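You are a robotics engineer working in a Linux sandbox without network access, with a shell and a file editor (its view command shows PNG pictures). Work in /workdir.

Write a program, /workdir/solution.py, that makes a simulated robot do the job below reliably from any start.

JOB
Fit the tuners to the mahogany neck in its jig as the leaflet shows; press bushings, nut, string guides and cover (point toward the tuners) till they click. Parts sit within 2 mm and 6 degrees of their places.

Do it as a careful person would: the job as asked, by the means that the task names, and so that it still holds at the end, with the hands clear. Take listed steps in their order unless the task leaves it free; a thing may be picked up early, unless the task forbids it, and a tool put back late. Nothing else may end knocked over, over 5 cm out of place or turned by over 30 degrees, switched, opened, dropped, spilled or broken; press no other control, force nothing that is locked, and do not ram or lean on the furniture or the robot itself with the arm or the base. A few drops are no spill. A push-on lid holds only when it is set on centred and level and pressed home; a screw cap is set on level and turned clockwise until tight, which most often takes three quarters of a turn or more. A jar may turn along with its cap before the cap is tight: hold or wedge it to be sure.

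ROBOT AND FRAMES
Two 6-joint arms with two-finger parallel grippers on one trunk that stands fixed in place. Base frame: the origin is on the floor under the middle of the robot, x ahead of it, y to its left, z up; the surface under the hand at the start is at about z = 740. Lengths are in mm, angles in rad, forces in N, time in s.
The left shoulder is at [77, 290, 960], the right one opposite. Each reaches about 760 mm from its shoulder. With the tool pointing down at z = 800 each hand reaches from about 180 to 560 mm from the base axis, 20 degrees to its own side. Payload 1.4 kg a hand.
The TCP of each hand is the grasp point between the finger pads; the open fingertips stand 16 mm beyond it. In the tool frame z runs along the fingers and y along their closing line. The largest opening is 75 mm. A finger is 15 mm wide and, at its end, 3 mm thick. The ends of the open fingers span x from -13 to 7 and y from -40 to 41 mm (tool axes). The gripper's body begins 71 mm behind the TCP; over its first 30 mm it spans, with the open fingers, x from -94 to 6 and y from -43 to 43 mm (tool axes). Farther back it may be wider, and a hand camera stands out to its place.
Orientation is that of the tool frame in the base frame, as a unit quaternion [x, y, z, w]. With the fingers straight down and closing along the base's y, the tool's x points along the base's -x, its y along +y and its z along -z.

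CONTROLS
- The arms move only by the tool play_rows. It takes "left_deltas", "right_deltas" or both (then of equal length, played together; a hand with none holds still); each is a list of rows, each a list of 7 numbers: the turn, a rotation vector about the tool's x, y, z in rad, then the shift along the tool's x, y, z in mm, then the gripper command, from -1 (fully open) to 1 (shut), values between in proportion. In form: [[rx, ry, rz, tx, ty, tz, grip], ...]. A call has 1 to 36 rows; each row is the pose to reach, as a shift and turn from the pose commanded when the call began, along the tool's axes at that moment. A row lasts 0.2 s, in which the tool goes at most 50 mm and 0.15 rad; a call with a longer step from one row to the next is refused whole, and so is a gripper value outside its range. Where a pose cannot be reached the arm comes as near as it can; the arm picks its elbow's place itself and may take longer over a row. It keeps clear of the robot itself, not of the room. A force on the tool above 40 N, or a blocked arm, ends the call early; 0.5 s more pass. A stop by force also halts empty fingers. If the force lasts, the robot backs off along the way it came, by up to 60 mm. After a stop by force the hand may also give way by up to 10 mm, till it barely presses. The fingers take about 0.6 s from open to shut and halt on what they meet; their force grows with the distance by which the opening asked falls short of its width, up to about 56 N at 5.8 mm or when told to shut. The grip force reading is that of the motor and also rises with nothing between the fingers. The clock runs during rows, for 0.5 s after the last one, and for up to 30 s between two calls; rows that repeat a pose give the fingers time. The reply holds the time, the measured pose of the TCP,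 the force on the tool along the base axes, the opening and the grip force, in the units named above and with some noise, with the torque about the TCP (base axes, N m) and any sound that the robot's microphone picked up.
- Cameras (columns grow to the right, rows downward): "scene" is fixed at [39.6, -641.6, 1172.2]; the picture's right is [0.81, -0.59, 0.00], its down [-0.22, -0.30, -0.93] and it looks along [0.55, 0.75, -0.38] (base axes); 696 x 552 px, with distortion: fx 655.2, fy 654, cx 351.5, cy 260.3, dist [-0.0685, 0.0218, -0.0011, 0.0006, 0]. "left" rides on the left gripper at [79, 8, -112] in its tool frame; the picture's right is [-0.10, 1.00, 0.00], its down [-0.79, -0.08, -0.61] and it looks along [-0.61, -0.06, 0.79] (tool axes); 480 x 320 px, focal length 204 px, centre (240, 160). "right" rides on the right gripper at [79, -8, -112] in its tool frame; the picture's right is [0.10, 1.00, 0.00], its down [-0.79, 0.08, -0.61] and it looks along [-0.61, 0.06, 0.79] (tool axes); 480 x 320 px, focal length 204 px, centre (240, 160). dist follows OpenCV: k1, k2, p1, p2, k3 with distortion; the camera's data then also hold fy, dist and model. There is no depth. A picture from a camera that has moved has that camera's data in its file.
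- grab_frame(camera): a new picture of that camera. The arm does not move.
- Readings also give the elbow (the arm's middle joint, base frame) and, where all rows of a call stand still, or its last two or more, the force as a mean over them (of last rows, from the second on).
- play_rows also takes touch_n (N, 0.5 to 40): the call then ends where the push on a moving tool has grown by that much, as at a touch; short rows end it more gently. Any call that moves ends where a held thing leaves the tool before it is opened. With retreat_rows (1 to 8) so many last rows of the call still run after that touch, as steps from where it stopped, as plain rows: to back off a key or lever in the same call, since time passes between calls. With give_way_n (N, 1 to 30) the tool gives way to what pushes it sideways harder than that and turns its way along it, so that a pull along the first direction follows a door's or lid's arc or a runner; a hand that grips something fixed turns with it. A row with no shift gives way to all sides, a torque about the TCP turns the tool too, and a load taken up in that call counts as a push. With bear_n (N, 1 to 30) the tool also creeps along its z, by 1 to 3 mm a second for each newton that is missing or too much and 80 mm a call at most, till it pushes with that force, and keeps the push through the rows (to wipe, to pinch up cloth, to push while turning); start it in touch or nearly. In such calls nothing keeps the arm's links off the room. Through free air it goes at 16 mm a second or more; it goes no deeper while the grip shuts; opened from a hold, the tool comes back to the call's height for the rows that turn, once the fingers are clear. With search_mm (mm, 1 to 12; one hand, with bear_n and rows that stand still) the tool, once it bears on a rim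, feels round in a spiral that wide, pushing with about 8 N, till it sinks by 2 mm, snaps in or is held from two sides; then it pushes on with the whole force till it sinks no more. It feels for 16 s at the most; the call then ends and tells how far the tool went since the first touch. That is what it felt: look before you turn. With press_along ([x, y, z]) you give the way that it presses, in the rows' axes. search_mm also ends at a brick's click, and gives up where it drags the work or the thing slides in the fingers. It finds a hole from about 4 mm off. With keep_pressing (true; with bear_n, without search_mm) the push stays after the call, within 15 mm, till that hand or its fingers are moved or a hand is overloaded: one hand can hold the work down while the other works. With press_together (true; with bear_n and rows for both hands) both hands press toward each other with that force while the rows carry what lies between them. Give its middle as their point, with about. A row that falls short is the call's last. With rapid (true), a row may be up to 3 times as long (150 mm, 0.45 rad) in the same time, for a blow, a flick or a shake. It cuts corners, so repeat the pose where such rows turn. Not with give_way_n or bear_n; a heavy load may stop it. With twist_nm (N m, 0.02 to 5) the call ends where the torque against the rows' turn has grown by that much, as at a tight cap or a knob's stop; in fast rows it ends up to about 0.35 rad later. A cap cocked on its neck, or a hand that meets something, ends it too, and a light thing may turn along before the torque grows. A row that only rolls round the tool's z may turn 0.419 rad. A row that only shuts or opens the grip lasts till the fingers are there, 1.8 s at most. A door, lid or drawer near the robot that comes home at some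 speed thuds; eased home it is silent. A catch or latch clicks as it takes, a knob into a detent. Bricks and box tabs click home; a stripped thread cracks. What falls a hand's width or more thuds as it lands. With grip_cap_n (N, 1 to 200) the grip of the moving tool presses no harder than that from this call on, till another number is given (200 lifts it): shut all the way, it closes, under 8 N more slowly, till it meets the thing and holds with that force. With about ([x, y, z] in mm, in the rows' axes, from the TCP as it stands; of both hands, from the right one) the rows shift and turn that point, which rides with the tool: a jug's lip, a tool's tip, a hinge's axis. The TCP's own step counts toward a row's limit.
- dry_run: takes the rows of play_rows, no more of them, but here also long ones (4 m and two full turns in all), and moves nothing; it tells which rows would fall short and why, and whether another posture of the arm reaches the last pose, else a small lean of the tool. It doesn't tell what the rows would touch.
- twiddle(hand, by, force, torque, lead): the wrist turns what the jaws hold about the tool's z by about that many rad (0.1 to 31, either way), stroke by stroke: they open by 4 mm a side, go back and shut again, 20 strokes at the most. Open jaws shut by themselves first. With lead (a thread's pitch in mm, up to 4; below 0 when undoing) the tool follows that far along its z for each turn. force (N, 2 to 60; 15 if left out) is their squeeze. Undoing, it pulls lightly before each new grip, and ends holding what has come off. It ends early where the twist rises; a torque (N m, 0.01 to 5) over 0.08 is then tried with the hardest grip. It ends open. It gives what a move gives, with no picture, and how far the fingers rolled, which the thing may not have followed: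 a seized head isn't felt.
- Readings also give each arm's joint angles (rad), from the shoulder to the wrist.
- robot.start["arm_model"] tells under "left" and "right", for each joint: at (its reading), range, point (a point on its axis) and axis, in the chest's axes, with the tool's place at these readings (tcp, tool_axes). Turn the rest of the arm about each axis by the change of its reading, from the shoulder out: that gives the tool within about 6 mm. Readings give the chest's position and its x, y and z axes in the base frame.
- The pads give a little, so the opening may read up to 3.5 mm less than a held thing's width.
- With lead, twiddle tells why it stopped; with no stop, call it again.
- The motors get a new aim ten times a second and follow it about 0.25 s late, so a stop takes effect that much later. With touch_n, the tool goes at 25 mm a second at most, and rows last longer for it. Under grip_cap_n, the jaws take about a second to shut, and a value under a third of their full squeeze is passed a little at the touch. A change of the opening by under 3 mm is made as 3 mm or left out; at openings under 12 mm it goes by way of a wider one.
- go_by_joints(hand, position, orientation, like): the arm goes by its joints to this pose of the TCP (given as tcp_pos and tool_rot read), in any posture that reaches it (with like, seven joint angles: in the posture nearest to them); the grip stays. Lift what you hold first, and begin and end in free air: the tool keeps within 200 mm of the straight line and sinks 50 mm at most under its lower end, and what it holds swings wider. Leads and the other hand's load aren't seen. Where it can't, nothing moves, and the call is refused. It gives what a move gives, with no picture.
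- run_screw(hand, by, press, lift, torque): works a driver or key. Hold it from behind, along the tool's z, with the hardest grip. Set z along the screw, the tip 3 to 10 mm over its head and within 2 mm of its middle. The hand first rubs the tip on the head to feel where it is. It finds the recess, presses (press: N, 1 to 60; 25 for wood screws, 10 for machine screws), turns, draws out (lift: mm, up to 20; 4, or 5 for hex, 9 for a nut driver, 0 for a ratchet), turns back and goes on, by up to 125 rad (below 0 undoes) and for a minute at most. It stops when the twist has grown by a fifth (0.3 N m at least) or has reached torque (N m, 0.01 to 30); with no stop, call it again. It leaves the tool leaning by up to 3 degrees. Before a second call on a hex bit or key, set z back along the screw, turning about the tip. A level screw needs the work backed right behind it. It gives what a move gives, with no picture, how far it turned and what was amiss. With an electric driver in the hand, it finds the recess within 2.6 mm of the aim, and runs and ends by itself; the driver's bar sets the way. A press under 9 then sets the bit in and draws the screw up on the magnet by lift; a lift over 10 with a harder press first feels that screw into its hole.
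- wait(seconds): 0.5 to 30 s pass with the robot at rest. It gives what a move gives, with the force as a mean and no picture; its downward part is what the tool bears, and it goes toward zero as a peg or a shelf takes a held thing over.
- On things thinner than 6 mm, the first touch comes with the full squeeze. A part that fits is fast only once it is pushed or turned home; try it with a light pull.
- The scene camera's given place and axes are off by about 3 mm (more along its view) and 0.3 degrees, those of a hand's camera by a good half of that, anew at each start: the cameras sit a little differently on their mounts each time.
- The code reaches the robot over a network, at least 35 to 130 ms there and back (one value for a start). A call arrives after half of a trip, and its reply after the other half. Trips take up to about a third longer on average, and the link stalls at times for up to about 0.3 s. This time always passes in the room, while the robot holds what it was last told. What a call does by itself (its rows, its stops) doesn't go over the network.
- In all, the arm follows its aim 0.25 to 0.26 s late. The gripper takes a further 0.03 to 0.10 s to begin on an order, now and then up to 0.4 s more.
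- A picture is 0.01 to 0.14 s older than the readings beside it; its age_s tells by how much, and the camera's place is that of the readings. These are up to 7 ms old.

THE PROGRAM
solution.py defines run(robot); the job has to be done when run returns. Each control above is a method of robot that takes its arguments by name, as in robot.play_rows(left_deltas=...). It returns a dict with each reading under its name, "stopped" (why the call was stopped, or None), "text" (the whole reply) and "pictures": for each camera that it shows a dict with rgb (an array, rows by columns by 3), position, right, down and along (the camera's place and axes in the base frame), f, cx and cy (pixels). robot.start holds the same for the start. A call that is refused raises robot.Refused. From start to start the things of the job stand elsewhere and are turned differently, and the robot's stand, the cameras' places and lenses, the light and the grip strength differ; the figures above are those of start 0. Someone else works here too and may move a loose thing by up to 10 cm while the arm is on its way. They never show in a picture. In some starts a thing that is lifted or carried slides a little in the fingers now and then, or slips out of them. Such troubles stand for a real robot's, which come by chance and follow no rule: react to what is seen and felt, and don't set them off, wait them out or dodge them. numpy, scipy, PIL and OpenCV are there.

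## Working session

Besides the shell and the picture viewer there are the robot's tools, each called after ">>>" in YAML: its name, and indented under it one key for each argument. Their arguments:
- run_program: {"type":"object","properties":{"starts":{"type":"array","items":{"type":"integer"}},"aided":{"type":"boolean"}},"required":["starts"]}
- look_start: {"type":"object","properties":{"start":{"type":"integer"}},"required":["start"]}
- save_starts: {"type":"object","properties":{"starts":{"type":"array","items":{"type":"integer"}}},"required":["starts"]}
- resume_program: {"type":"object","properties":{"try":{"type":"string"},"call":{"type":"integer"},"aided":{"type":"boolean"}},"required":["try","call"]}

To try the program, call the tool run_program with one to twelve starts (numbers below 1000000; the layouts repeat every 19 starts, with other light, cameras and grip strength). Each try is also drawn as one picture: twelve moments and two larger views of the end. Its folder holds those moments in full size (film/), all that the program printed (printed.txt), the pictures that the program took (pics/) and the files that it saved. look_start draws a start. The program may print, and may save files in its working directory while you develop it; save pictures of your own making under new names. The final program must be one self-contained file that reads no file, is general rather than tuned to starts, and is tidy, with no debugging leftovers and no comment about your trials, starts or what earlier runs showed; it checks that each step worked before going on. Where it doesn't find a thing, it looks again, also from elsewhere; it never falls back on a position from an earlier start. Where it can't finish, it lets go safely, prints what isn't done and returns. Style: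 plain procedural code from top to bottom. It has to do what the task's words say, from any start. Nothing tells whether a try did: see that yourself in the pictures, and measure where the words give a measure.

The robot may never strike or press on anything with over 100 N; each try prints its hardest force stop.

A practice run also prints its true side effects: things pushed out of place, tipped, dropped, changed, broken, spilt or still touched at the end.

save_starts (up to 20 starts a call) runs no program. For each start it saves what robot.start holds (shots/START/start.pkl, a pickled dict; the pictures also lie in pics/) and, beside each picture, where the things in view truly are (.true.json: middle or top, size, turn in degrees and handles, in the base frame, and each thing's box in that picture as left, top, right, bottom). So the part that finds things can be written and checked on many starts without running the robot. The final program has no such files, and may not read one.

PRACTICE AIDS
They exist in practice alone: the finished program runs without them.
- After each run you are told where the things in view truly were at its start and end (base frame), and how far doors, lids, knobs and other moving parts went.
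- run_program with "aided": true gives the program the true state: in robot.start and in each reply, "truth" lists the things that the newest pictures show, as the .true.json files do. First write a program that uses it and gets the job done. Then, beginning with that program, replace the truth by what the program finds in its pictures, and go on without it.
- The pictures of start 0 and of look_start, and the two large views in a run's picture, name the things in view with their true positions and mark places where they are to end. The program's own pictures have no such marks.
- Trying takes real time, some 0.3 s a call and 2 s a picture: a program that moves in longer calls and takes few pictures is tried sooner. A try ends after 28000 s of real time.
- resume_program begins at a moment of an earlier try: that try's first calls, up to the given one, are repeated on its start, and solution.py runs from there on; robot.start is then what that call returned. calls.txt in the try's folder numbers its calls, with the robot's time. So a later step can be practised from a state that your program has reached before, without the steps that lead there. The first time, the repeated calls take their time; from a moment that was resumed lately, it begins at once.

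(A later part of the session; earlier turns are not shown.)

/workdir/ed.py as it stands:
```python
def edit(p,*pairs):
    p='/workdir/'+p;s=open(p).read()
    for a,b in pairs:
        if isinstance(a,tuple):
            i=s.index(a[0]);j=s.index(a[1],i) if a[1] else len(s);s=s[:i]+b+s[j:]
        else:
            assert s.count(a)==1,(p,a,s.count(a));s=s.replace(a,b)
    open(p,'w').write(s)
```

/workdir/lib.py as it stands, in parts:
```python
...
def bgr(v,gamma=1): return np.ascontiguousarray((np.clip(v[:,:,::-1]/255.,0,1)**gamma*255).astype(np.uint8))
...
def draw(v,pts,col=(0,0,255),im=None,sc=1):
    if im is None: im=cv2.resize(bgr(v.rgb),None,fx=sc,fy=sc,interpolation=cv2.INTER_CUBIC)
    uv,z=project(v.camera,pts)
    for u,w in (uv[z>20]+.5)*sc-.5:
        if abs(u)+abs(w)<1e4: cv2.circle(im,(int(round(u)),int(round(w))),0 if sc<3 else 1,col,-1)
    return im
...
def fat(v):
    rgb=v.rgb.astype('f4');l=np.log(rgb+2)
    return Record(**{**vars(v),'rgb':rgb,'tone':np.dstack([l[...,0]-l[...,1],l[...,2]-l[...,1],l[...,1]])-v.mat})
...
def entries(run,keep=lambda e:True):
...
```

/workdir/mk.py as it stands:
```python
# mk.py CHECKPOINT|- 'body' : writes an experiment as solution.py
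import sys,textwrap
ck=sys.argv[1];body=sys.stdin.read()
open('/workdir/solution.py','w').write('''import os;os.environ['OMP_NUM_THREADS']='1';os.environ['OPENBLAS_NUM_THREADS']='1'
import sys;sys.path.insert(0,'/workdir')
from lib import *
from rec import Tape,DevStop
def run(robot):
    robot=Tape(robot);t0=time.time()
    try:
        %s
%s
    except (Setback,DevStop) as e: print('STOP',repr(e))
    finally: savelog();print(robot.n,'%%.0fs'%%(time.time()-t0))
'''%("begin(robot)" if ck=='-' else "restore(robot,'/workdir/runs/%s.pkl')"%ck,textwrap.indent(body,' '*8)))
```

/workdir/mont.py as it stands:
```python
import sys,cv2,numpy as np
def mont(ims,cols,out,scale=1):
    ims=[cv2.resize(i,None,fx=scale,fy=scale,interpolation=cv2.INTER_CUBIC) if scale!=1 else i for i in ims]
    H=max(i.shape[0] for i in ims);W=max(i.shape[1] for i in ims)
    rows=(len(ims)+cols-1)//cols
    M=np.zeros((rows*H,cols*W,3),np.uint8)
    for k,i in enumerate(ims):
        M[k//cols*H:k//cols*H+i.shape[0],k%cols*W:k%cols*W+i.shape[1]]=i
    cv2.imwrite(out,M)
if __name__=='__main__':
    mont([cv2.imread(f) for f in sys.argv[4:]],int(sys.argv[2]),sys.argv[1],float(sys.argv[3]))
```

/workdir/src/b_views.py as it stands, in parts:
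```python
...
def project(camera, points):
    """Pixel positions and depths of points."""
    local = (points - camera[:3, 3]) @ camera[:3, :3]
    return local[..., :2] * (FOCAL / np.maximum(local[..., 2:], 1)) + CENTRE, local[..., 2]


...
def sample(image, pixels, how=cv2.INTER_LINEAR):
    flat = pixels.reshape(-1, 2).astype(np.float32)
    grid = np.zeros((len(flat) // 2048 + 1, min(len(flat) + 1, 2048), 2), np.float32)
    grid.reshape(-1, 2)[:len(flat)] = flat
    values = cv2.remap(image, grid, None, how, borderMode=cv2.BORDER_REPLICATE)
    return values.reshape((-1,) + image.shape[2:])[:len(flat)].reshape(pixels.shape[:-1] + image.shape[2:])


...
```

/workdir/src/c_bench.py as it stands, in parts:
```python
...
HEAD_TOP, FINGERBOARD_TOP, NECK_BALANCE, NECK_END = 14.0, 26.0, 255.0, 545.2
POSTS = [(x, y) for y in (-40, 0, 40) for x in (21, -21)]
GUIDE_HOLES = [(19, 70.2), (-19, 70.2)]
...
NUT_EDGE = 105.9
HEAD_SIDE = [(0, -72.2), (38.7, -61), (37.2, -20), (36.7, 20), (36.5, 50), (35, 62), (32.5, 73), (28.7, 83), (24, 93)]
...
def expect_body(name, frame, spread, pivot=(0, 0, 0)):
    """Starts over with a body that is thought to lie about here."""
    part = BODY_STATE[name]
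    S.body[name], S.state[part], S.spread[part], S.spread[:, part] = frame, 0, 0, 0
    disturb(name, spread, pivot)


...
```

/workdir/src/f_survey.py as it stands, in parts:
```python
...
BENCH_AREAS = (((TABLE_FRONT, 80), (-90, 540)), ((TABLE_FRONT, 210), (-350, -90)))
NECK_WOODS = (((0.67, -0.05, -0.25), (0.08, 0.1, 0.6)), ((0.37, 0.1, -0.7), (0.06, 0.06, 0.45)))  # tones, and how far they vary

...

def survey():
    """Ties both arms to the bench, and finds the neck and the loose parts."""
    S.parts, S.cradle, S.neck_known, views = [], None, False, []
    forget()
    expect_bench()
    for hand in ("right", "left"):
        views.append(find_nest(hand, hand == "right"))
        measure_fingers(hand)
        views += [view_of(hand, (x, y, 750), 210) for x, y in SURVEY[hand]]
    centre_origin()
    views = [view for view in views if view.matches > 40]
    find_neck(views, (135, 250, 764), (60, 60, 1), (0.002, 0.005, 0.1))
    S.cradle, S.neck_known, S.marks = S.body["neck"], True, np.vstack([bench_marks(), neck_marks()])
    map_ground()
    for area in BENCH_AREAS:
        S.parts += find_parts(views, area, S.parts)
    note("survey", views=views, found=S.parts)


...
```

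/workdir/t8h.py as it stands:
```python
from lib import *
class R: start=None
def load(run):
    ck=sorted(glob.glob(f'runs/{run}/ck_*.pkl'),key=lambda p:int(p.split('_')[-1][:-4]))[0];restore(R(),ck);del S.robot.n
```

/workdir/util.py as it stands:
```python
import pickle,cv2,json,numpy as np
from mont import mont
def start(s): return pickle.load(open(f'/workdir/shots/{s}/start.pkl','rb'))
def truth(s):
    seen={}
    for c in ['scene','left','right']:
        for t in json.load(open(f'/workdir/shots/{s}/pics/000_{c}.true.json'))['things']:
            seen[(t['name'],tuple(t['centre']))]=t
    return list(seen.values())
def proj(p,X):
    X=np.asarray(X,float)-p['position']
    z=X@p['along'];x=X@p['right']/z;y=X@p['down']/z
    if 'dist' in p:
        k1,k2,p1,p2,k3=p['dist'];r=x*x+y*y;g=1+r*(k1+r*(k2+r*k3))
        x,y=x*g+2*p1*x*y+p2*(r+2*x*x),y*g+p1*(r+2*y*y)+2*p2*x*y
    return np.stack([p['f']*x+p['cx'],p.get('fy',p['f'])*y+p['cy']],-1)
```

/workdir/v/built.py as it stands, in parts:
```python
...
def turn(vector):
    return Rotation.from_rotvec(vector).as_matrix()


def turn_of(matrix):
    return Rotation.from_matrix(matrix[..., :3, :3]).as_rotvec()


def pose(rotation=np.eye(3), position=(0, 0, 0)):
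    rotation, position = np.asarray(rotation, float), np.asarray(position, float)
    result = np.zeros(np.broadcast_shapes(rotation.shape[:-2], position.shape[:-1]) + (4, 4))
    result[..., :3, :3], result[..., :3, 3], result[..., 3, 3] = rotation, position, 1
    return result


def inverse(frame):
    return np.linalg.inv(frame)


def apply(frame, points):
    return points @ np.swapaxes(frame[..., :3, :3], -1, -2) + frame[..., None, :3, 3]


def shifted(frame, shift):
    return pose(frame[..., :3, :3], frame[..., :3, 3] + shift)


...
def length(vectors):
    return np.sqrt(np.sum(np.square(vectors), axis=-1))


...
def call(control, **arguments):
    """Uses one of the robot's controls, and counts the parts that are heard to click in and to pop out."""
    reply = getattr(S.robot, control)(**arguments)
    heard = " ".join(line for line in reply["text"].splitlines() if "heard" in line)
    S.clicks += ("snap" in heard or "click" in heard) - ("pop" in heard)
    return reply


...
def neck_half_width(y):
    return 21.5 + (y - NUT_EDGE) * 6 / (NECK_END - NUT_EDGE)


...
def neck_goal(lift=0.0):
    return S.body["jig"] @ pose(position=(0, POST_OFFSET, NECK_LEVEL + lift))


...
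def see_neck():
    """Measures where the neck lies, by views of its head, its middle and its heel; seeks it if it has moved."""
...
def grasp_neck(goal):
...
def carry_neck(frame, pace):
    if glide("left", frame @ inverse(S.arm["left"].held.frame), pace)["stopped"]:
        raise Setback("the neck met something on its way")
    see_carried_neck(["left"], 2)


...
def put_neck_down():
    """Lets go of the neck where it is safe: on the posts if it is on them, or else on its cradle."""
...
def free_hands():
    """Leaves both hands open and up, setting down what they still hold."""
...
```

```bash
cd /workdir && for r in 093 096 094; do echo $r; awk '$1>=452 && $1<=466' runs/${r}_start209/log.txt | cut -c1-170; done; cat rec.py; grep -n "def note" -A22 lib.py; grep -l "neck isn't in the fingers" runs/*/printed.txt
```

```text
093
453 carried views=m120/61 off=[116.5 -11.8  -4.6],[112.7 -11.8  -4.7],[108.4 -11.8  -4.8] roll=0.88
455 carried views=m119/61 off=[116.6 -12.9  -4. ],[113.3 -12.9  -3.7],[109.4 -12.9  -3.3] roll=0.83
457 carried views=m125/59 off=[107.  -12.7  17.9],[105.2 -12.7  18.9],[103.1 -12.7  20.1] roll=2.61
459 carried views=m142/60 off=[ 95.7 -11.9  47.5],[ 96.  -11.9  46.8],[ 96.4 -11.9  46. ] roll=0.18
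460   >> play_rows stopped in row 8 (left hand): the held thing left the tool; the commanded pose is now the measured one
460 lost width=0.00 at=[ 43.7 252.7 861.6]
096
453 carried views=m120/64 off=[116.2 -11.7  -5.1],[112.9 -11.8  -4.6],[109.1 -11.8  -4.1] roll=0.60
455 carried views=m118/62 off=[116.2 -12.7  -4.3],[113.  -12.7  -3.8],[109.4 -12.7  -3.3] roll=0.54
456   >> play_rows stopped in row 6 (left hand): the held thing left the tool; the commanded pose is now the measured one
456 lost width=0.00 at=[125.3 241.8 838.4]
094
452 nudge ask=0,0,-1,6,-2,0 got=-2,0,0,0,-1,0 surplus=[ 0.   0.1 -0.1 -0.9 -0.7 -0.9]
452 settle miss=[-1.7 -0.5 -0.3] across=1.50 q3=1.16 swing=0.11
453 nudge ask=0,0,0,7,-3,0 got=2,1,-1,10,1,0 surplus=[-0.2 -0.2 -0.   0.3  0.1 -0.3]
453 settle miss=[ 0.5 -1.   0.5] across=1.50 q3=1.16 swing=0.03
453 settle miss=[ 0.5 -1.   0.5] across=1.50 q3=1.16 swing=0.03
453 shut miss=[-0.1  0.6 -0.  -0.5  1.  -0.5]
455 carried views=m112/55 off=[114.8 -10.9  -5.7],[112.  -10.9  -4.9],[108.7 -11.   -4. ] roll=0.08
457 carried views=m112/53 off=[114.1 -12.6  -4.7],[111.9 -12.6  -3.9],[109.3 -12.6  -3. ] roll=0.35
459 carried views=m121/53 off=[105.8 -13.4  19.1],[104.9 -13.4  19.8],[103.9 -13.4  20.5] roll=2.25
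461 carried views=m139/53 off=[ 95.3 -11.4  47.7],[ 95.4 -11.4  47.1],[ 95.5 -11.4  46.5] roll=-0.02
463 carried views=m143/50 off=[30.4 -3.3 43.7],[31.  -3.3 44. ],[31.7 -3.3 44.2] roll=0.30
464 checkpoint name=dropped
# development: a stand-in for the robot that counts calls and keeps the truth
class DevStop(BaseException): pass
class Tape:
    def __init__(s,robot):
        s.r=robot;s.start=robot.start;s.Refused=robot.Refused;s.n=0;s.made=0;s.limit=3400;s.truth=robot.start.get('truth')
    def __getattr__(s,name):
        f=getattr(s.r,name)
        def g(**k):
            s.n+=1;s.made+=1
            if s.made>s.limit: raise DevStop
            r=f(**k)
            if r.get('truth'): s.truth=r['truth']
            x=[l for l in r['text'].split('\n') if l and not l.startswith(('left_','right_','chest','time_s','left joints','right joints','head pan','truth','pictures'))]
            x=[l for l in x if not (l.startswith('stops so far'))]
            if name=='grab_frame': x=[l for l in x if 'heard' in l]
            if x and 'every row is in reach' not in x[0]:
                with open('log.txt','a') as o: print(s.n,'  >>',name,' | '.join(x)[:400],file=o)
            return r
        return g
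68:def note(what,**k):
69-    if not hasattr(S.robot,'n'): return
70-    def sl(v):
71-        v=slim(v);v.maps=v.slopes=None;v.rgb=cv2.imencode('.png',v.rgb)[1];v.mask=cv2.imencode('.png',v.mask)[1];return v
72-    e=dict(what=what,call=S.robot.n,**k)
73-    if 'view' in e: e['view']=sl(e['view'])
74-    if 'views' in e: e['views']=[sl(v) for v in e['views']]
75-    for n in ('part',):
76-        if n in e and e[n] is not None: e[n]=Record(**vars(e[n]))
77-    if 'found' in e: e['found']=[Record(**vars(p)) for p in e['found']]
78-    if what not in('settle','nudge','press'): e['truth']=S.robot.truth;e['body']=dict(S.body)
79-    if what not in('settle','nudge','press'):
80-        with open('notes.pkls','ab') as o: pickle.dump(e,o)
81-    def f(x):
82-        if isinstance(x,np.ndarray) and x.shape==(6,): return str(np.r_[x[:3]/DEG,x[3:]].round(1))
83-        if isinstance(x,Record) and hasattr(x,'kind'): return '<%s %s t%.0f c%.2f e%.2f>'%(x.kind,x.frame[:3,3].round(1),tilt(x),getattr(x,'colour',0),getattr(x,'edges',0))
84-        if isinstance(x,Record) and hasattr(x,'matches'): return 'm%d/%d'%(x.matches,x.neck_matches)
85-        if isinstance(x,Record): return ' '.join(f'{a}={f(b)}' for a,b in vars(x).items() if not (isinstance(b,np.ndarray) and b.ndim>1))
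86-        if isinstance(x,list): return ','.join(map(f,x))
87-        if isinstance(x,float): return '%.2f'%x
88-        if isinstance(x,np.ndarray): return str(x.round(1))
89-        return str(x)
90-    with open('log.txt','a') as o: print(S.robot.n,what,*[f'{a}={f(b)}' for a,b in k.items()],file=o)
runs/064_start12/printed.txt
runs/069_start11/printed.txt
runs/070_start3/printed.txt
runs/071_start33/printed.txt
runs/079_start0/printed.txt
runs/079_start13/printed.txt
runs/079_start16/printed.txt
runs/080_start106/printed.txt
runs/092_start209/printed.txt
runs/093_start209/printed.txt
runs/096_start209/printed.txt
```

```bash
cd /workdir && python mk.py 092_start209/ck_425 <<'E'
for trial in range(5):
    try:
        free_hands();see_neck();grasp_neck(neck_goal())
        F=S.body['neck'];r=call('wait',seconds=0.5);out=[r['left_finger_force'],r['left_grip_width'],'|']
        for k in range(10):
            carry_neck(shifted(F,(25 if k%2 else 10)*Z+(k%4>1)*10*Y),6)
            out+=['%.1f/%.1f'%(S.arm['left'].width,turn_of(S.arm['left'].held.frame[:3,:3].T@np.diag([1,1,1]))[0]*0+np.degrees(np.arcsin(S.arm['left'].held.frame[1,2])))]
        put_neck_down()
    except Setback as e: out+=[str(e)]
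    print(*out)
E
```

```text
(no output)
```

>>> resume_program:
  try: "runs/092_start209"
  call: 425
  aided: true

```text
start 209: the program ran to its end; ended at 855 s after 351 calls; force stops 0; side effects: none; picture: runs/098_start209/film.png
truly, at the start (base frame, mm): mahogany neck middle [605.0, 210.0, 777.0], turned -89.0 degrees; bass side tuner middle [390.0, -178.0, 767.0], turned -9.0 degrees; bass side tuner middle [501.0, -172.0, 767.0], turned 24.0 degrees; bass side tuner middle [565.0, -140.0, 767.0], turned -104.0 degrees; treble side tuner middle [362.0, -264.0, 767.0], turned -27.0 degrees; treble side tuner middle [474.0, -252.0, 767.0], turned -153.0 degrees; treble side tuner middle [578.0, -270.0, 767.0], turned 39.0 degrees; tuner bushing middle [352.0, 190.0, 753.0], turned 86.0 degrees; tuner bushing middle [398.0, 351.0, 744.0], turned 168.0 degrees; tuner bushing middle [396.0, -75.0, 744.0], turned -90.0 degrees; tuner bushing middle [382.0, 43.0, 753.0], turned 158.0 degrees; tuner bushing middle [392.0, 246.0, 746.0], turned 94.0 degrees; tuner bushing middle [375.0, -12.0, 753.0], turned -56.0 degrees; bone nut middle [395.0, 410.0, 742.0], turned 178.0 degrees; truss rod cover middle [332.0, 259.0, 751.0], turned 0.0 degrees; string guide middle [317.0, 328.0, 744.0], turned 25.0 degrees
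truly, at the end (base frame, mm): mahogany neck middle [606.0, 212.0, 777.0], turned -90.0 degrees; bass side tuner middle [528.0, 21.0, 777.0], turned -90.0 degrees; bass side tuner middle [528.0, -19.0, 777.0], turned -90.0 degrees; bass side tuner middle [528.0, -59.0, 777.0], turned -89.0 degrees; treble side tuner middle [457.0, -19.0, 777.0], turned 90.0 degrees; treble side tuner middle [456.0, -59.0, 777.0], turned 90.0 degrees; treble side tuner middle [457.0, 21.0, 777.0], turned 90.0 degrees; tuner bushing middle [352.0, 190.0, 753.0], turned 86.0 degrees; tuner bushing middle [398.0, 351.0, 744.0], turned 168.0 degrees; tuner bushing middle [396.0, -75.0, 744.0], turned -90.0 degrees; tuner bushing middle [382.0, 43.0, 753.0], turned 158.0 degrees; tuner bushing middle [392.0, 246.0, 746.0], turned 94.0 degrees; tuner bushing middle [375.0, -12.0, 753.0], turned -56.0 degrees; bone nut middle [395.0, 410.0, 742.0], turned 178.0 degrees; truss rod cover middle [332.0, 259.0, 751.0], turned 0.0 degrees; string guide middle [317.0, 328.0, 744.0], turned 25.0 degrees
56.2 46.6 | 46.6/-18.3 46.6/-18.4 46.6/-18.5 46.6/-18.6 46.6/-18.7 46.6/-18.7 46.6/-18.7 46.6/-18.7 46.6/-18.7 46.6/-18.7
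56.4 46.7 | 46.7/-18.8 46.7/-18.9 46.7/-18.9 46.7/-18.9 46.7/-18.8 46.7/-18.9 46.7/-18.8 46.7/-18.8 46.7/-18.8 46.7/-18.8
55.5 46.7 | 46.7/-18.2 46.7/-18.1 46.7/-18.1 46.7/-18.1 46.7/-18.1 46.7/-18.1 46.7/-18.1 46.7/-18.1 46.7/-18.1 46.7/-18.0
56.4 46.7 | 46.7/-18.9 46.7/-19.1 46.7/-19.1 46.7/-19.1 46.7/-19.1 46.7/-19.1 46.7/-19.2 46.7/-19.2 46.7/-19.2 46.7/-19.3
55.5 46.7 | 46.7/-18.5 46.7/-18.5 46.7/-18.5 46.7/-18.6 46.7/-18.7 46.7/-18.7 46.7/-18.8 46.7/-18.9 46.7/-19.0 46.7/-19.1
776 190s
```

```bash
cd /workdir && grep -c findneck runs/*/log.txt | grep -v ':0'; cat > n2.py <<'E'
# side model of the neck drawn on a view with the true pose
from t8h import *
def true_neck(e,sign=1):
    t=[t for t in e['truth'] if 'mahog' in t['name']][0]
    R=turn(Z*(t['yaw']+90)*DEG)@turn(Y*sign*t.get('tilt',0)*DEG)
    return pose(R,np.array(t['centre'])-S.origin-R@[0,236.5,13.3])
if __name__=='__main__':
    run='092_start209';load(run)
    e=list(entries(run,lambda e:e['what']=='findneck' and e['call']<600))[0]
    print(S.origin,true_neck(e)[:3,3],e['body']['jig'][:3,3])
    F=shifted(true_neck(e),(1.5,-1.5,0))
    ims=[]
    for k in (1,2,4,5):
        v=fat(e['views'][k]);im=cv2.resize(bgr(v.rgb,.6),None,fx=2,fy=2,interpolation=cv2.INTER_CUBIC)
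        ys=np.arange(106,546,10.)
        for z,dx,c in ((26,0,(0,255,0)),(20,0,(255,255,0)),(0,0,(255,0,255))):
            P=np.c_[-neck_half_width(ys)+dx if z else 0*ys,ys,0*ys+z];draw(v,apply(F,P),c,im,2)
        draw(v,apply(F,np.array([(-27.5,y,0) for y in range(480,546,5)],float)),(0,0,255),im,2)
        draw(v,apply(F,np.array([(-x,y,z) for x,y in HEAD_SIDE for z in (0,14)],float)),(0,255,255),im,2)
        ims.append(im[:400])
        for n,P in (('edge',[(-neck_half_width(y),y,23) for y in ys]),('shaft',[(1-neck_half_width(y),y,15) for y in ys]),('low',[(6-neck_half_width(y),y,8) for y in ys]),('head',[(-x,y,7) for x,y in HEAD_SIDE[1:]])):
            px=project(v.camera,apply(F,np.array(P,float)))[0];ok=sample(v.mask,px,0)==0
            if ok.sum()>3: print(k,n,np.percentile(sample(v.tone,px)[ok],[15,50,85],axis=0).T.round(2).tolist())
    cv2.imwrite('v/a.png',np.vstack([np.hstack(ims[:2]),np.hstack(ims[2:])]))
E
python n2.py | sed 's/\([0-9]\.[0-9][0-9]\)[0-9]*/\1/g'
```

```text
runs/077_start33/log.txt:2
runs/078_start3/log.txt:13
runs/079_start0/log.txt:2
runs/079_start13/log.txt:2
runs/079_start16/log.txt:1
runs/080_start103/log.txt:13
runs/080_start106/log.txt:1
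runs/092_start209/log.txt:13
runs/094_start209/log.txt:1
runs/095_start209/log.txt:1
runs/097_start209/log.txt:1
[496.5  -15.88   0.  ] [ 51.44   0.24 764.45] [ 0.21 -0.11  0.  ]
1 edge [[0.54, 0.74, 0.8], [-0.17, -0.07, 0.09], [-1.66, -1.47, -0.83]]
1 shaft [[0.61, 0.76, 0.81], [-0.27, -0.17, 0.02], [-0.97, -0.83, -0.61]]
1 low [[0.72, 0.74, 0.78], [-0.52, -0.43, -0.38], [-1.35, -1.2, -1.12]]
1 head [[0.42, 0.65, 0.82], [-0.21, 0.03, 0.15], [-0.84, -0.44, 0.07]]
2 edge [[0.42, 0.48, 0.58], [0.03, 0.09, 0.11], [-1.3, -1.11, -0.89]]
2 shaft [[0.8, 0.83, 0.85], [-0.31, -0.26, -0.19], [-1.13, -0.91, -0.62]]
2 low [[0.61, 0.67, 0.73], [-0.47, -0.35, -0.32], [-1.02, -0.77, -0.62]]
4 edge [[0.39, 0.43, 0.56], [0.06, 0.11, 0.15], [-0.88, -0.59, -0.41]]
4 shaft [[0.7, 0.79, 0.84], [-0.26, -0.17, -0.05], [-0.68, -0.58, -0.51]]
4 low [[0.67, 0.69, 0.73], [-0.4, -0.34, -0.06], [-0.8, -0.7, -0.59]]
5 edge [[0.36, 0.38, 0.44], [0.08, 0.13, 0.16], [-1.19, -0.94, -0.44]]
5 shaft [[0.69, 0.77, 0.84], [-0.25, -0.12, -0.03], [-0.9, -0.73, -0.67]]
5 low [[0.61, 0.64, 0.68], [-0.35, -0.31, -0.04], [-0.81, -0.72, -0.53]]
```

View /workdir/v/a.png

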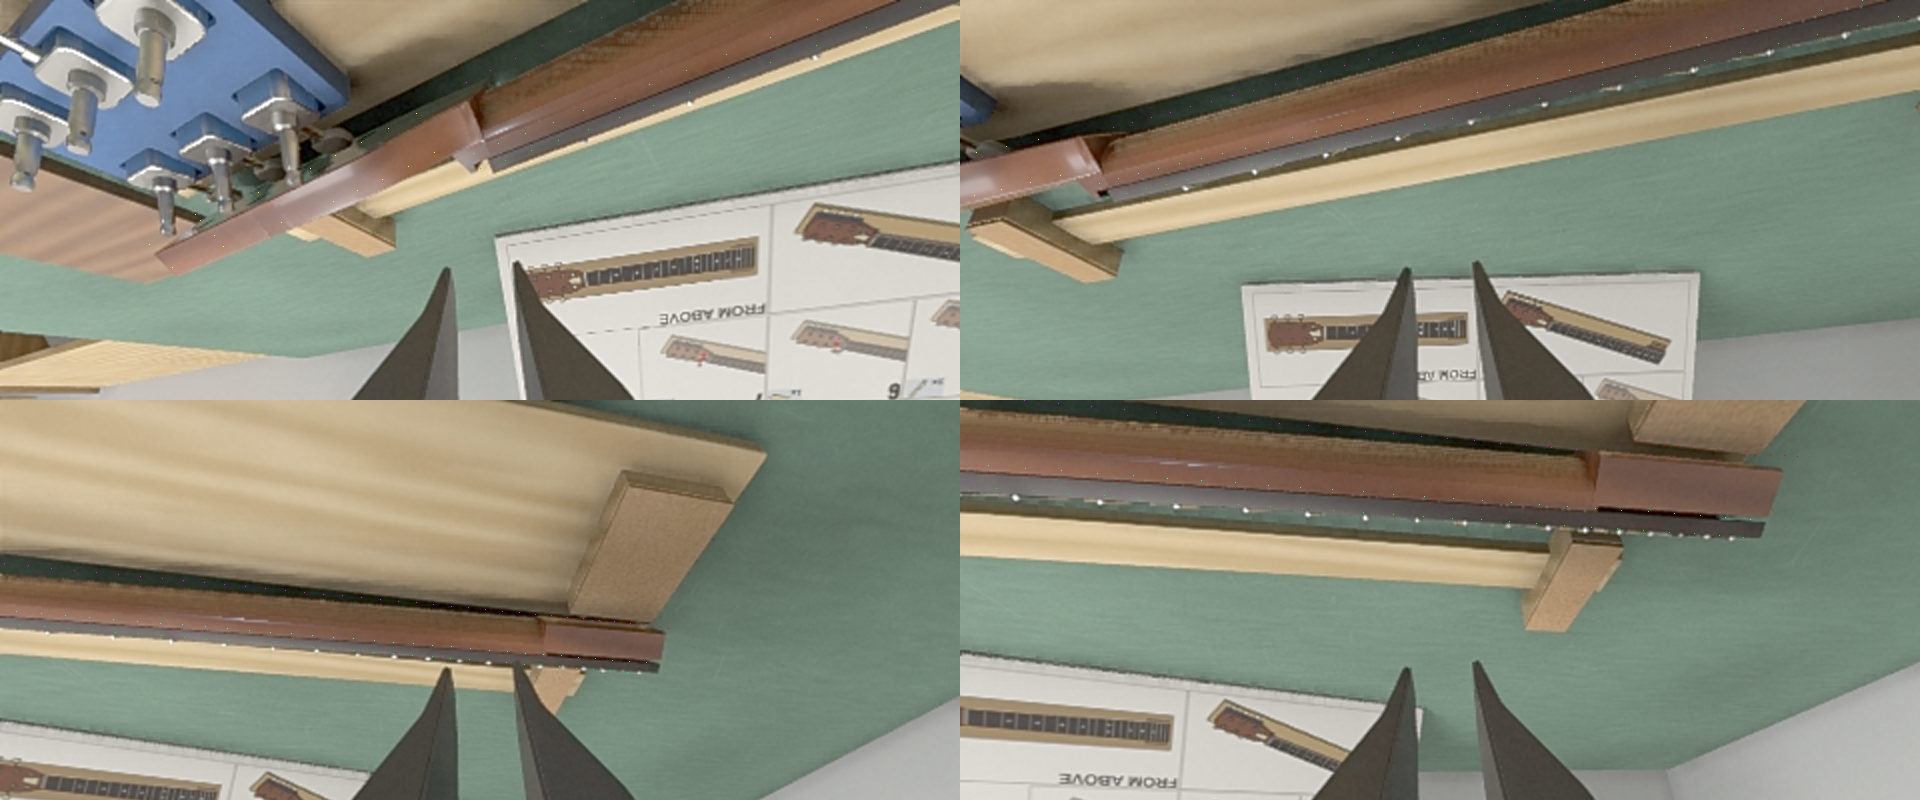

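```bash
cd /workdir && python - <<'E'
from ed import edit
import re
s=open('src/f_survey.py').read()
a=s.index('NECK_WOODS =');b=s.index('def survey():')
new='''# Tones of mahogany in the light, of mahogany in the shade and of rosewood, and how far they vary.
NECK_WOODS = (((0.67, -0.05, -0.25), (0.08, 0.1, 0.6)), ((0.78, -0.25, -0.8), (0.1, 0.16, 0.5)), ((0.39, 0.1, -0.7), (0.07, 0.06, 0.5)))


def neck_pattern():
    """Points on and round the neck: how each counts for mahogany, for rosewood and for a bright spot, and from where it is seen."""
    top = [(x, y, HEAD_TOP, 0, 0, -3) for x, y in POSTS]
    top += [(0, y, FINGERBOARD_TOP, 0, 0, 3) for y in (187.5, 245.3, 297, 343, 452.5, 481.3, 506.5)]
    shank, flanks = [(neck_half_width(y), y) for y in np.linspace(115, 535, 12)], []
    for side in (1, -1):
        for gap, sign in ((-12, 0.5), (-4, 1), (4, -0.7), (12, -0.4)):
            top += [(side * (x + gap), y, HEAD_TOP, sign, 0, 0) for x, y in HEAD_SIDE[1:]]
            top += [(side * 12, -68 - gap, HEAD_TOP, sign, 0, 0)]
            top += [(side * (x + gap), y, FINGERBOARD_TOP, 0, sign, 0) for x, y in shank]
            top += [(side * 12, y, FINGERBOARD_TOP, 0, sign, 0) for y in (NUT_EDGE - gap, NECK_END + gap)]
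        flank = [row for x, y in HEAD_SIDE[1:] for row in ((x, y, 3.5, 1, 0), (x, y, 10.5, 1, 0), (x, y, -4, -0.7, 0), (-x, y, 19, -0.7, 0))]
        flank += [row for x, y in shank for row in ((x, y, 23, -0.3, 1), (x - 1, y, 16, 1, -0.3), (x - 5, y, 9, 0.5, 0), (x, y, 30, -0.7, 0), (10, y, -7, -0.4, 0))]
        flank += [(x, y + gap * way, z, sign, 0) for x, y, way in ((38, -61, -1), (27, NECK_END, 1)) for z in (4, 10) for gap, sign in ((-5, 1), (12, -1))]
        flanks += [(side * x, *rest, 0, side, 0, 0) for x, *rest in flank]
    return np.vstack([np.c_[top, np.tile(Z, (len(top), 1))], flanks])


def neck_signs(view):
    """Where a picture shows mahogany, rosewood and bright spots, with a blank margin round it."""
    tone = cv2.GaussianBlur(view.tone, (0, 0), 1.2)
    lit, shaded, rosewood = (np.exp(-np.sum(((tone - mean) / spread) ** 2, -1) / 2) - 0.25 for mean, spread in NECK_WOODS)
    spots = np.clip(3 * (tone[..., 2] - cv2.GaussianBlur(tone[..., 2], (0, 0), 6)), -1, 1)
    signs = np.dstack([np.maximum(lit, shaded), rosewood, spots]) * (view.mask == 0)[..., None]
    return np.pad(signs, ((20, 20), (20, 20), (0, 0))).astype(np.float32)


def neck_scores(frames, views, signs):
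    """How well the neck's pattern fits the signs in the views, for each of these poses."""
    pattern, scores = neck_pattern().astype(np.float32), 0
    for view, sign in zip(views, signs):
        cameras = (inverse(frames) @ view.camera).astype(np.float32)
        sights = pattern[:, :3] - cameras[:, None, :3, 3]
        local = sights @ cameras[:, :3, :3]
        pixels = local[..., :2] * (FOCAL / np.maximum(local[..., 2:], 1)) + (CENTRE + 20).astype(np.float32)
        facing = np.clip(-2 * np.sum(sights * pattern[:, 6:], -1) / length(sights) - 0.5, 0, 1) * (local[..., 2] > 20)
        scores = scores + np.einsum("nij,ij,ni->n", sample(sign, pixels), pattern[:, 3:6], facing)
    return scores


def find_neck(views, centre, shifts, turns, roll=0.0):
    """Finds the neck within so much of a centre and a roll, and tells how well it fits: many guesses are improved, and ever fewer kept."""
    signs, chance = [neck_signs(view) for view in views], np.random.default_rng(S.setbacks)
    limits = np.r_[turns, shifts]
    guesses = (np.c_[chance.triangular(-1, 0, 1, (16000, 3)), chance.uniform(-1, 1, (16000, 3))] * limits)[:, None]
    for blur, kept in zip((9, 8, 7, 6, 5, 4, 4, 3, 3, 2, 2, 2, 1.5, 1.5, 1, 1), np.geomspace(300, 2, 16).astype(int)):
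        changes = guesses.reshape(-1, 6)
        frames = pose(turn(changes[:, :3] * [1, 0, 1]) @ turn(np.outer(changes[:, 1] + roll, Y)), centre + changes[:, 3:]) @ pose(position=-NECK_CORE)
        blurred = [cv2.GaussianBlur(sign, (0, 0), blur) for sign in signs]
        score = np.concatenate([neck_scores(batch, views, blurred) for batch in np.array_split(frames, 32)])
        scores = score.reshape(len(guesses), -1)
        best = guesses[np.arange(len(guesses)), scores.argmax(1)][np.argsort(-scores.max(1))[:kept]]
        steps = chance.normal(size=(kept, 4000 // kept, 6)) * blur * [0.002, 0.03, 0.003, 0.7, 2, 1]
        steps *= chance.uniform(0, 1, steps.shape) ** 2 * (np.arange(4000 // kept) > 0)[:, None]
        guesses = np.clip(best[:, None] + 2 * steps, -limits, limits)
    expect_body("neck", frames[score.argmax()], np.minimum([0.005, 0.03, 0.006, 1.5, 1.5, 1.5], limits), NECK_BALANCE * Y)
    return score.max()


'''
open('src/f_survey.py','w').write(s[:a]+new+s[b:])
edit('src/f_survey.py',("find_neck(views, (135, 250, 764), (60, 60, 1), (0.002, 0.005, 0.1))","find_neck(views, (135, 250, 764 + NECK_CORE[2]), (60, 60, 1), (0.002, 0.005, 0.1))"))
edit('src/c_bench.py',("POSTS = [(x, y)","NECK_CORE = np.array([0, NECK_BALANCE, 15])  # the middle of the shank where the neck balances\nPOSTS = [(x, y)"))
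E
cat > n3.py <<'E'
from t8h import *
def true_core(e):
    t=[t for t in e['truth'] if 'mahog' in t['name']]
    if not t: return None
    t=t[0];return np.r_[np.array(t['centre'])-S.origin,t.get('tilt',0),t['yaw']+90]
for run in sys.argv[2:]:
    try: load(run)
    except Exception: 
        src={'start33':'071_start33','start3':'070_start3'}.get(run.split('_')[1]);load(src)
    for e in list(entries(run,lambda e:e['what']=='findneck'))[:int(sys.argv[1])]:
        V=[fat(v) for v in e['views']];T=true_core(e);t0=time.time()
        if T is None: continue
        for S.setbacks in (1,2):
            sc=find_neck(V,(T[0]+30,255,780),(110,110,25),(0.07,1.1,0.4),0.4)
            F=S.body['neck'];r=turn_of(F)/DEG
            print(run,e['call'],'true',T.round(0),'got',apply(F,np.array([[0,236.5,13.3]]))[0].round(1),r.round(1),'score %.0f'%sc,'%.0fs'%(time.time()-t0))
E
(python n3.py 2 092_start209 094_start209 095_start209 097_start209 079_start0 > v/o1.txt 2>&1 &  python n3.py 1 077_start33 078_start3 079_start13 079_start16 080_start103 080_start106 > v/o2.txt 2>&1; wait); cat v/o1.txt v/o2.txt
```

```text
092_start209 518 true [ 57. 237. 773.  50.   1.] got [ 76.6 234.8 770.7] [-0.3 32.6  2.1] score 94 20s
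092_start209 518 true [ 57. 237. 773.  50.   1.] got [ 76.2 234.5 771. ] [-0.3 32.7  2.2] score 94 41s
092_start209 597 true [ 57. 237. 773.  50.   1.] got [ 76. 234. 771.] [-0.5 33.5  1.9] score 97 21s
092_start209 597 true [ 57. 237. 773.  50.   1.] got [ 76.2 233.7 770.7] [-0.5 33.7  1.9] score 97 41s
094_start209 501 true [ 61. 235. 767.  28.   0.] got [ 69.5 240.8 765.1] [-1.7 30.9 -1.5] score 111 19s
094_start209 501 true [ 61. 235. 767.  28.   0.] got [ 69.5 240.6 764.7] [-1.7 31.4 -1.6] score 111 38s
095_start209 499 true [ 49. 235. 781.   5.  -2.] got [ 54.2 236.7 780.1] [-0.5  1.6 -2.4] score 203 21s
095_start209 499 true [ 49. 235. 781.   5.  -2.] got [ 54.5 236.9 780. ] [-0.5  1.7 -2.4] score 203 41s
097_start209 502 true [ 70. 232. 777.   2.   3.] got [ 74.9 232.4 776.9] [ 0.  -4.8  2.3] score 222 21s
097_start209 502 true [ 70. 232. 777.   2.   3.] got [ 74.9 232.5 776.8] [-0.1 -4.5  2.3] score 222 40s
Traceback (most recent call last):
  File "/workdir/n3.py", line 7, in <module>
    try: load(run)
         ~~~~^^^^^
  File "/workdir/t8h.py", line 4, in load
    ck=sorted(glob.glob(f'runs/{run}/ck_*.pkl'),key=lambda p:int(p.split('_')[-1][:-4]))[0];restore(R(),ck);del S.robot.n
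       ~~~~~~~~~~~~~~~~~~~~~~~~~~~~~~~~~~~~~~~~~~~~~~~~~~~~~~~~~~~~~~~~~~~~~~~~~~~~~~~~~^^^
IndexError: list index out of range

During handling of the above exception, another exception occurred:

Traceback (most recent call last):
  File "/workdir/n3.py", line 9, in <module>
    src={'start33':'071_start33','start3':'070_start3'}.get(run.split('_')[1]);load(src)
                                                                               ~~~~^^^^^
  File "/workdir/t8h.py", line 4, in load
    ck=sorted(glob.glob(f'runs/{run}/ck_*.pkl'),key=lambda p:int(p.split('_')[-1][:-4]))[0];restore(R(),ck);del S.robot.n
       ~~~~~~~~~~~~~~~~~~~~~~~~~~~~~~~~~~~~~~~~~~~~~~~~~~~~~~~~~~~~~~~~~~~~~~~~~~~~~~~~~^^^
IndexError: list index out of range
077_start33 676 true [132. 246. 777.   0.   1.] got [135.5 241.8 797.4] [  1.9 -40.1   0.6] score 130 20s
077_start33 676 true [132. 246. 777.   0.   1.] got [146.7 240.8 792.5] [ -0.3 -40.1  -1.6] score 141 40s
078_start3 529 true [ 70. 237. 770.  38.   0.] got [ 66.2 236.1 768.8] [-0.7 41.3 -0.4] score 111 20s
078_start3 529 true [ 70. 237. 770.  38.   0.] got [ 66.2 236.  768.6] [-0.7 41.5 -0.4] score 111 40s
Traceback (most recent call last):
  File "/workdir/n3.py", line 7, in <module>
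    try: load(run)
         ~~~~^^^^^
  File "/workdir/t8h.py", line 4, in load
    ck=sorted(glob.glob(f'runs/{run}/ck_*.pkl'),key=lambda p:int(p.split('_')[-1][:-4]))[0];restore(R(),ck);del S.robot.n
       ~~~~~~~~~~~~~~~~~~~~~~~~~~~~~~~~~~~~~~~~~~~~~~~~~~~~~~~~~~~~~~~~~~~~~~~~~~~~~~~~~^^^
IndexError: list index out of range

During handling of the above exception, another exception occurred:

Traceback (most recent call last):
  File "/workdir/n3.py", line 9, in <module>
    src={'start33':'071_start33','start3':'070_start3'}.get(run.split('_')[1]);load(src)
                                                                               ~~~~^^^^^
  File "/workdir/t8h.py", line 4, in load
    ck=sorted(glob.glob(f'runs/{run}/ck_*.pkl'),key=lambda p:int(p.split('_')[-1][:-4]))[0];restore(R(),ck);del S.robot.n
       ~~~~~~~~~~~~~~~~~~~~~~~~~~~~~~~~~~~~~~~~~~~~~~~~~~~~~~~~~~~~~~~~~~~~~~~~~~~~~~~~~^^^
IndexError: list index out of range
```

```bash
cd /workdir && cat > n4.py <<'E'
from t8h import *
def neck_skin():
    """Patches of the neck's surface: place, normal, and area as mahogany, as rosewood"""
    rows=[]
    def band(section,ys,rose):
        for y0,y1 in zip(ys,ys[1:]):
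            y=(y0+y1)/2;P=np.array(section(y),float)
            for a,b,r in zip(P,np.roll(P,-1,0),rose):
                n=max(round(length(b-a)/7),1);d=(b-a)
                for k in range(n):
                    p=a+d*(k+.5)/n;A=length(d)/n*(y1-y0)
                    rows.append((p[0],y,p[1],d[1]/length(d),0,-d[0]/length(d),A*(1-r),A*r))
    hw=lambda y:np.interp(y,*np.array(HEAD_SIDE[1:]).T[::-1])
    band(lambda y:[(-hw(y),0),(hw(y),0),(hw(y),14),(-hw(y),14)],np.linspace(-67,100,9),[0]*4)
    def sh(y):
        w=neck_half_width(y);r=[(w*.45,1.5),(w*.85,9),(w,20),(w,26)] if y<491 else [(w*.45,0),(w,0),(w,20),(w,26)]
        return r+[(-x,z) for x,z in r[::-1]]
    band(sh,np.r_[106,115,np.linspace(130,491,8),510,530,545],[0,0,1,1,1,0,0,0])
    return np.array(rows,'f4')
SK=neck_skin()
BIAS=float(os.environ.get('B',0.4));G=float(os.environ.get('G',0.2))
def signs(view):
    tone = cv2.GaussianBlur(view.tone, (0, 0), 0.8)
    lit, shaded, rosewood = (np.exp(-np.sum(((tone - mean) / spread) ** 2, -1) / 4) for mean, spread in NECK_WOODS)
    m=np.maximum(lit,shaded)
    s = (np.dstack([np.maximum(m,.5*rosewood), np.maximum(rosewood,.5*m)])-BIAS) * (view.mask == 0)[..., None]
    return np.pad(s, ((20, 20), (20, 20), (0, 0))).astype(np.float32)
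def scores(frames, views, signs):
    total=0
    up=np.clip(2*(frames[:,2,:3]@SK[:,3:6].T)+1,0,1).astype('f4')
    for view, sign in zip(views, signs):
        cameras = (inverse(frames) @ view.camera).astype(np.float32)
        sights = SK[:, :3] - cameras[:, None, :3, 3]
        local = sights @ cameras[:, :3, :3]
        pixels = local[..., :2] * (FOCAL / np.maximum(local[..., 2:], 1)) + (CENTRE + 20).astype(np.float32)
        d=length(sights)
        facing = np.maximum(-np.einsum('nij,ij->ni',sights,SK[:,3:6])/d,0)
        facing=facing*np.clip(facing/G,0,1)*up*(local[...,2]>20)
        total = total + np.einsum("nij,ij,ni->n", sample(sign, pixels), SK[:, 6:8], facing)
    return total/100
import lib
lib.neck_signs=signs;lib.neck_scores=scores
def true_core(e):
    t=[t for t in e['truth'] if 'mahog' in t['name']]
    if not t: return None
    t=t[0];return np.r_[np.array(t['centre'])-S.origin,t.get('tilt',0),t['yaw']+90]
def cases(runs,n=1):
    for run in runs:
        own=glob.glob(f'runs/{run}/ck_*.pkl')
        load(run if own else [r.split('/')[1] for r in sorted(glob.glob('runs/0[6-8]*_'+run.split('_')[1]+'/ck_*.pkl')) if r.split('/')[1]<run][-1])
        for e in list(entries(run,lambda e:e['what']=='findneck'))[:n]:
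            if true_core(e) is not None: yield run,e,[fat(v) for v in e['views']],true_core(e)
if __name__=='__main__':
  print(len(SK))
  for run,e,V,T in cases(sys.argv[2:],int(sys.argv[1])):
        t0=time.time();S.setbacks=1
        sc=find_neck(V,(T[0]+30,255,780),(110,110,25),(0.07,1.1,0.4),0.4)
        F=S.body['neck'];r=turn_of(F)/DEG
        print(run,e['call'],'true',T.round(0),'got',apply(F,np.array([[0,236.5,13.3]]))[0].round(1),r.round(1),'score %.0f'%sc,'%.0fs'%(time.time()-t0),flush=True)
E
sed -i '1a import os' n4.py
export OMP_NUM_THREADS=1 OPENBLAS_NUM_THREADS=1; (python n4.py 1 092_start209 094_start209 095_start209 097_start209 079_start0 > v/o1.txt 2>&1 &  python n4.py 1 077_start33 078_start3 079_start13 080_start103 080_start106 > v/o2.txt 2>&1; wait); cat v/o1.txt v/o2.txt
```

```text
442
092_start209 518 true [ 57. 237. 773.  50.   1.] got [ 72.9 229.8 762.9] [-1.6 51.1 -0.6] score 148 16s
094_start209 501 true [ 61. 235. 767.  28.   0.] got [ 80.7 243.2 753.5] [-0.3 28.5  1.2] score 205 17s
095_start209 499 true [ 49. 235. 781.   5.  -2.] got [ 82.8 247.2 754.4] [-3.3  1.5 -5.6] score 408 17s
097_start209 502 true [ 70. 232. 777.   2.   3.] got [ 98.9 244.2 753.7] [ -0.6 -18.5   1.5] score 401 16s
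079_start0 341 true [145. 223. 777.   0.   3.] got [181.9 215.8 758.3] [-2.7 -0.6 -1.2] score 339 17s
442
077_start33 676 true [132. 246. 777.   0.   1.] got [195.8 247.8 754. ] [-2.3 -1.  -4.4] score 262 16s
078_start3 529 true [ 70. 237. 770.  38.   0.] got [ 75.1 231.4 754.4] [-1.9 37.8 -2.1] score 200 17s
079_start13 423 true [151. 213. 777.   0.   5.] got [200.1 209.  754.2] [-2.7 -1.  -0.9] score 318 17s
080_start103 1287 true [  8. 237. 784.   0.  -2.] got [ 22.4 230.6 755.1] [ -3.9 -10.2  -3.6] score 311 16s
080_start106 773 true [ 90. 245. 777.   0.   1.] got [148.7 231.4 754.2] [-2.9  0.2 -4.5] score 313 16s
```

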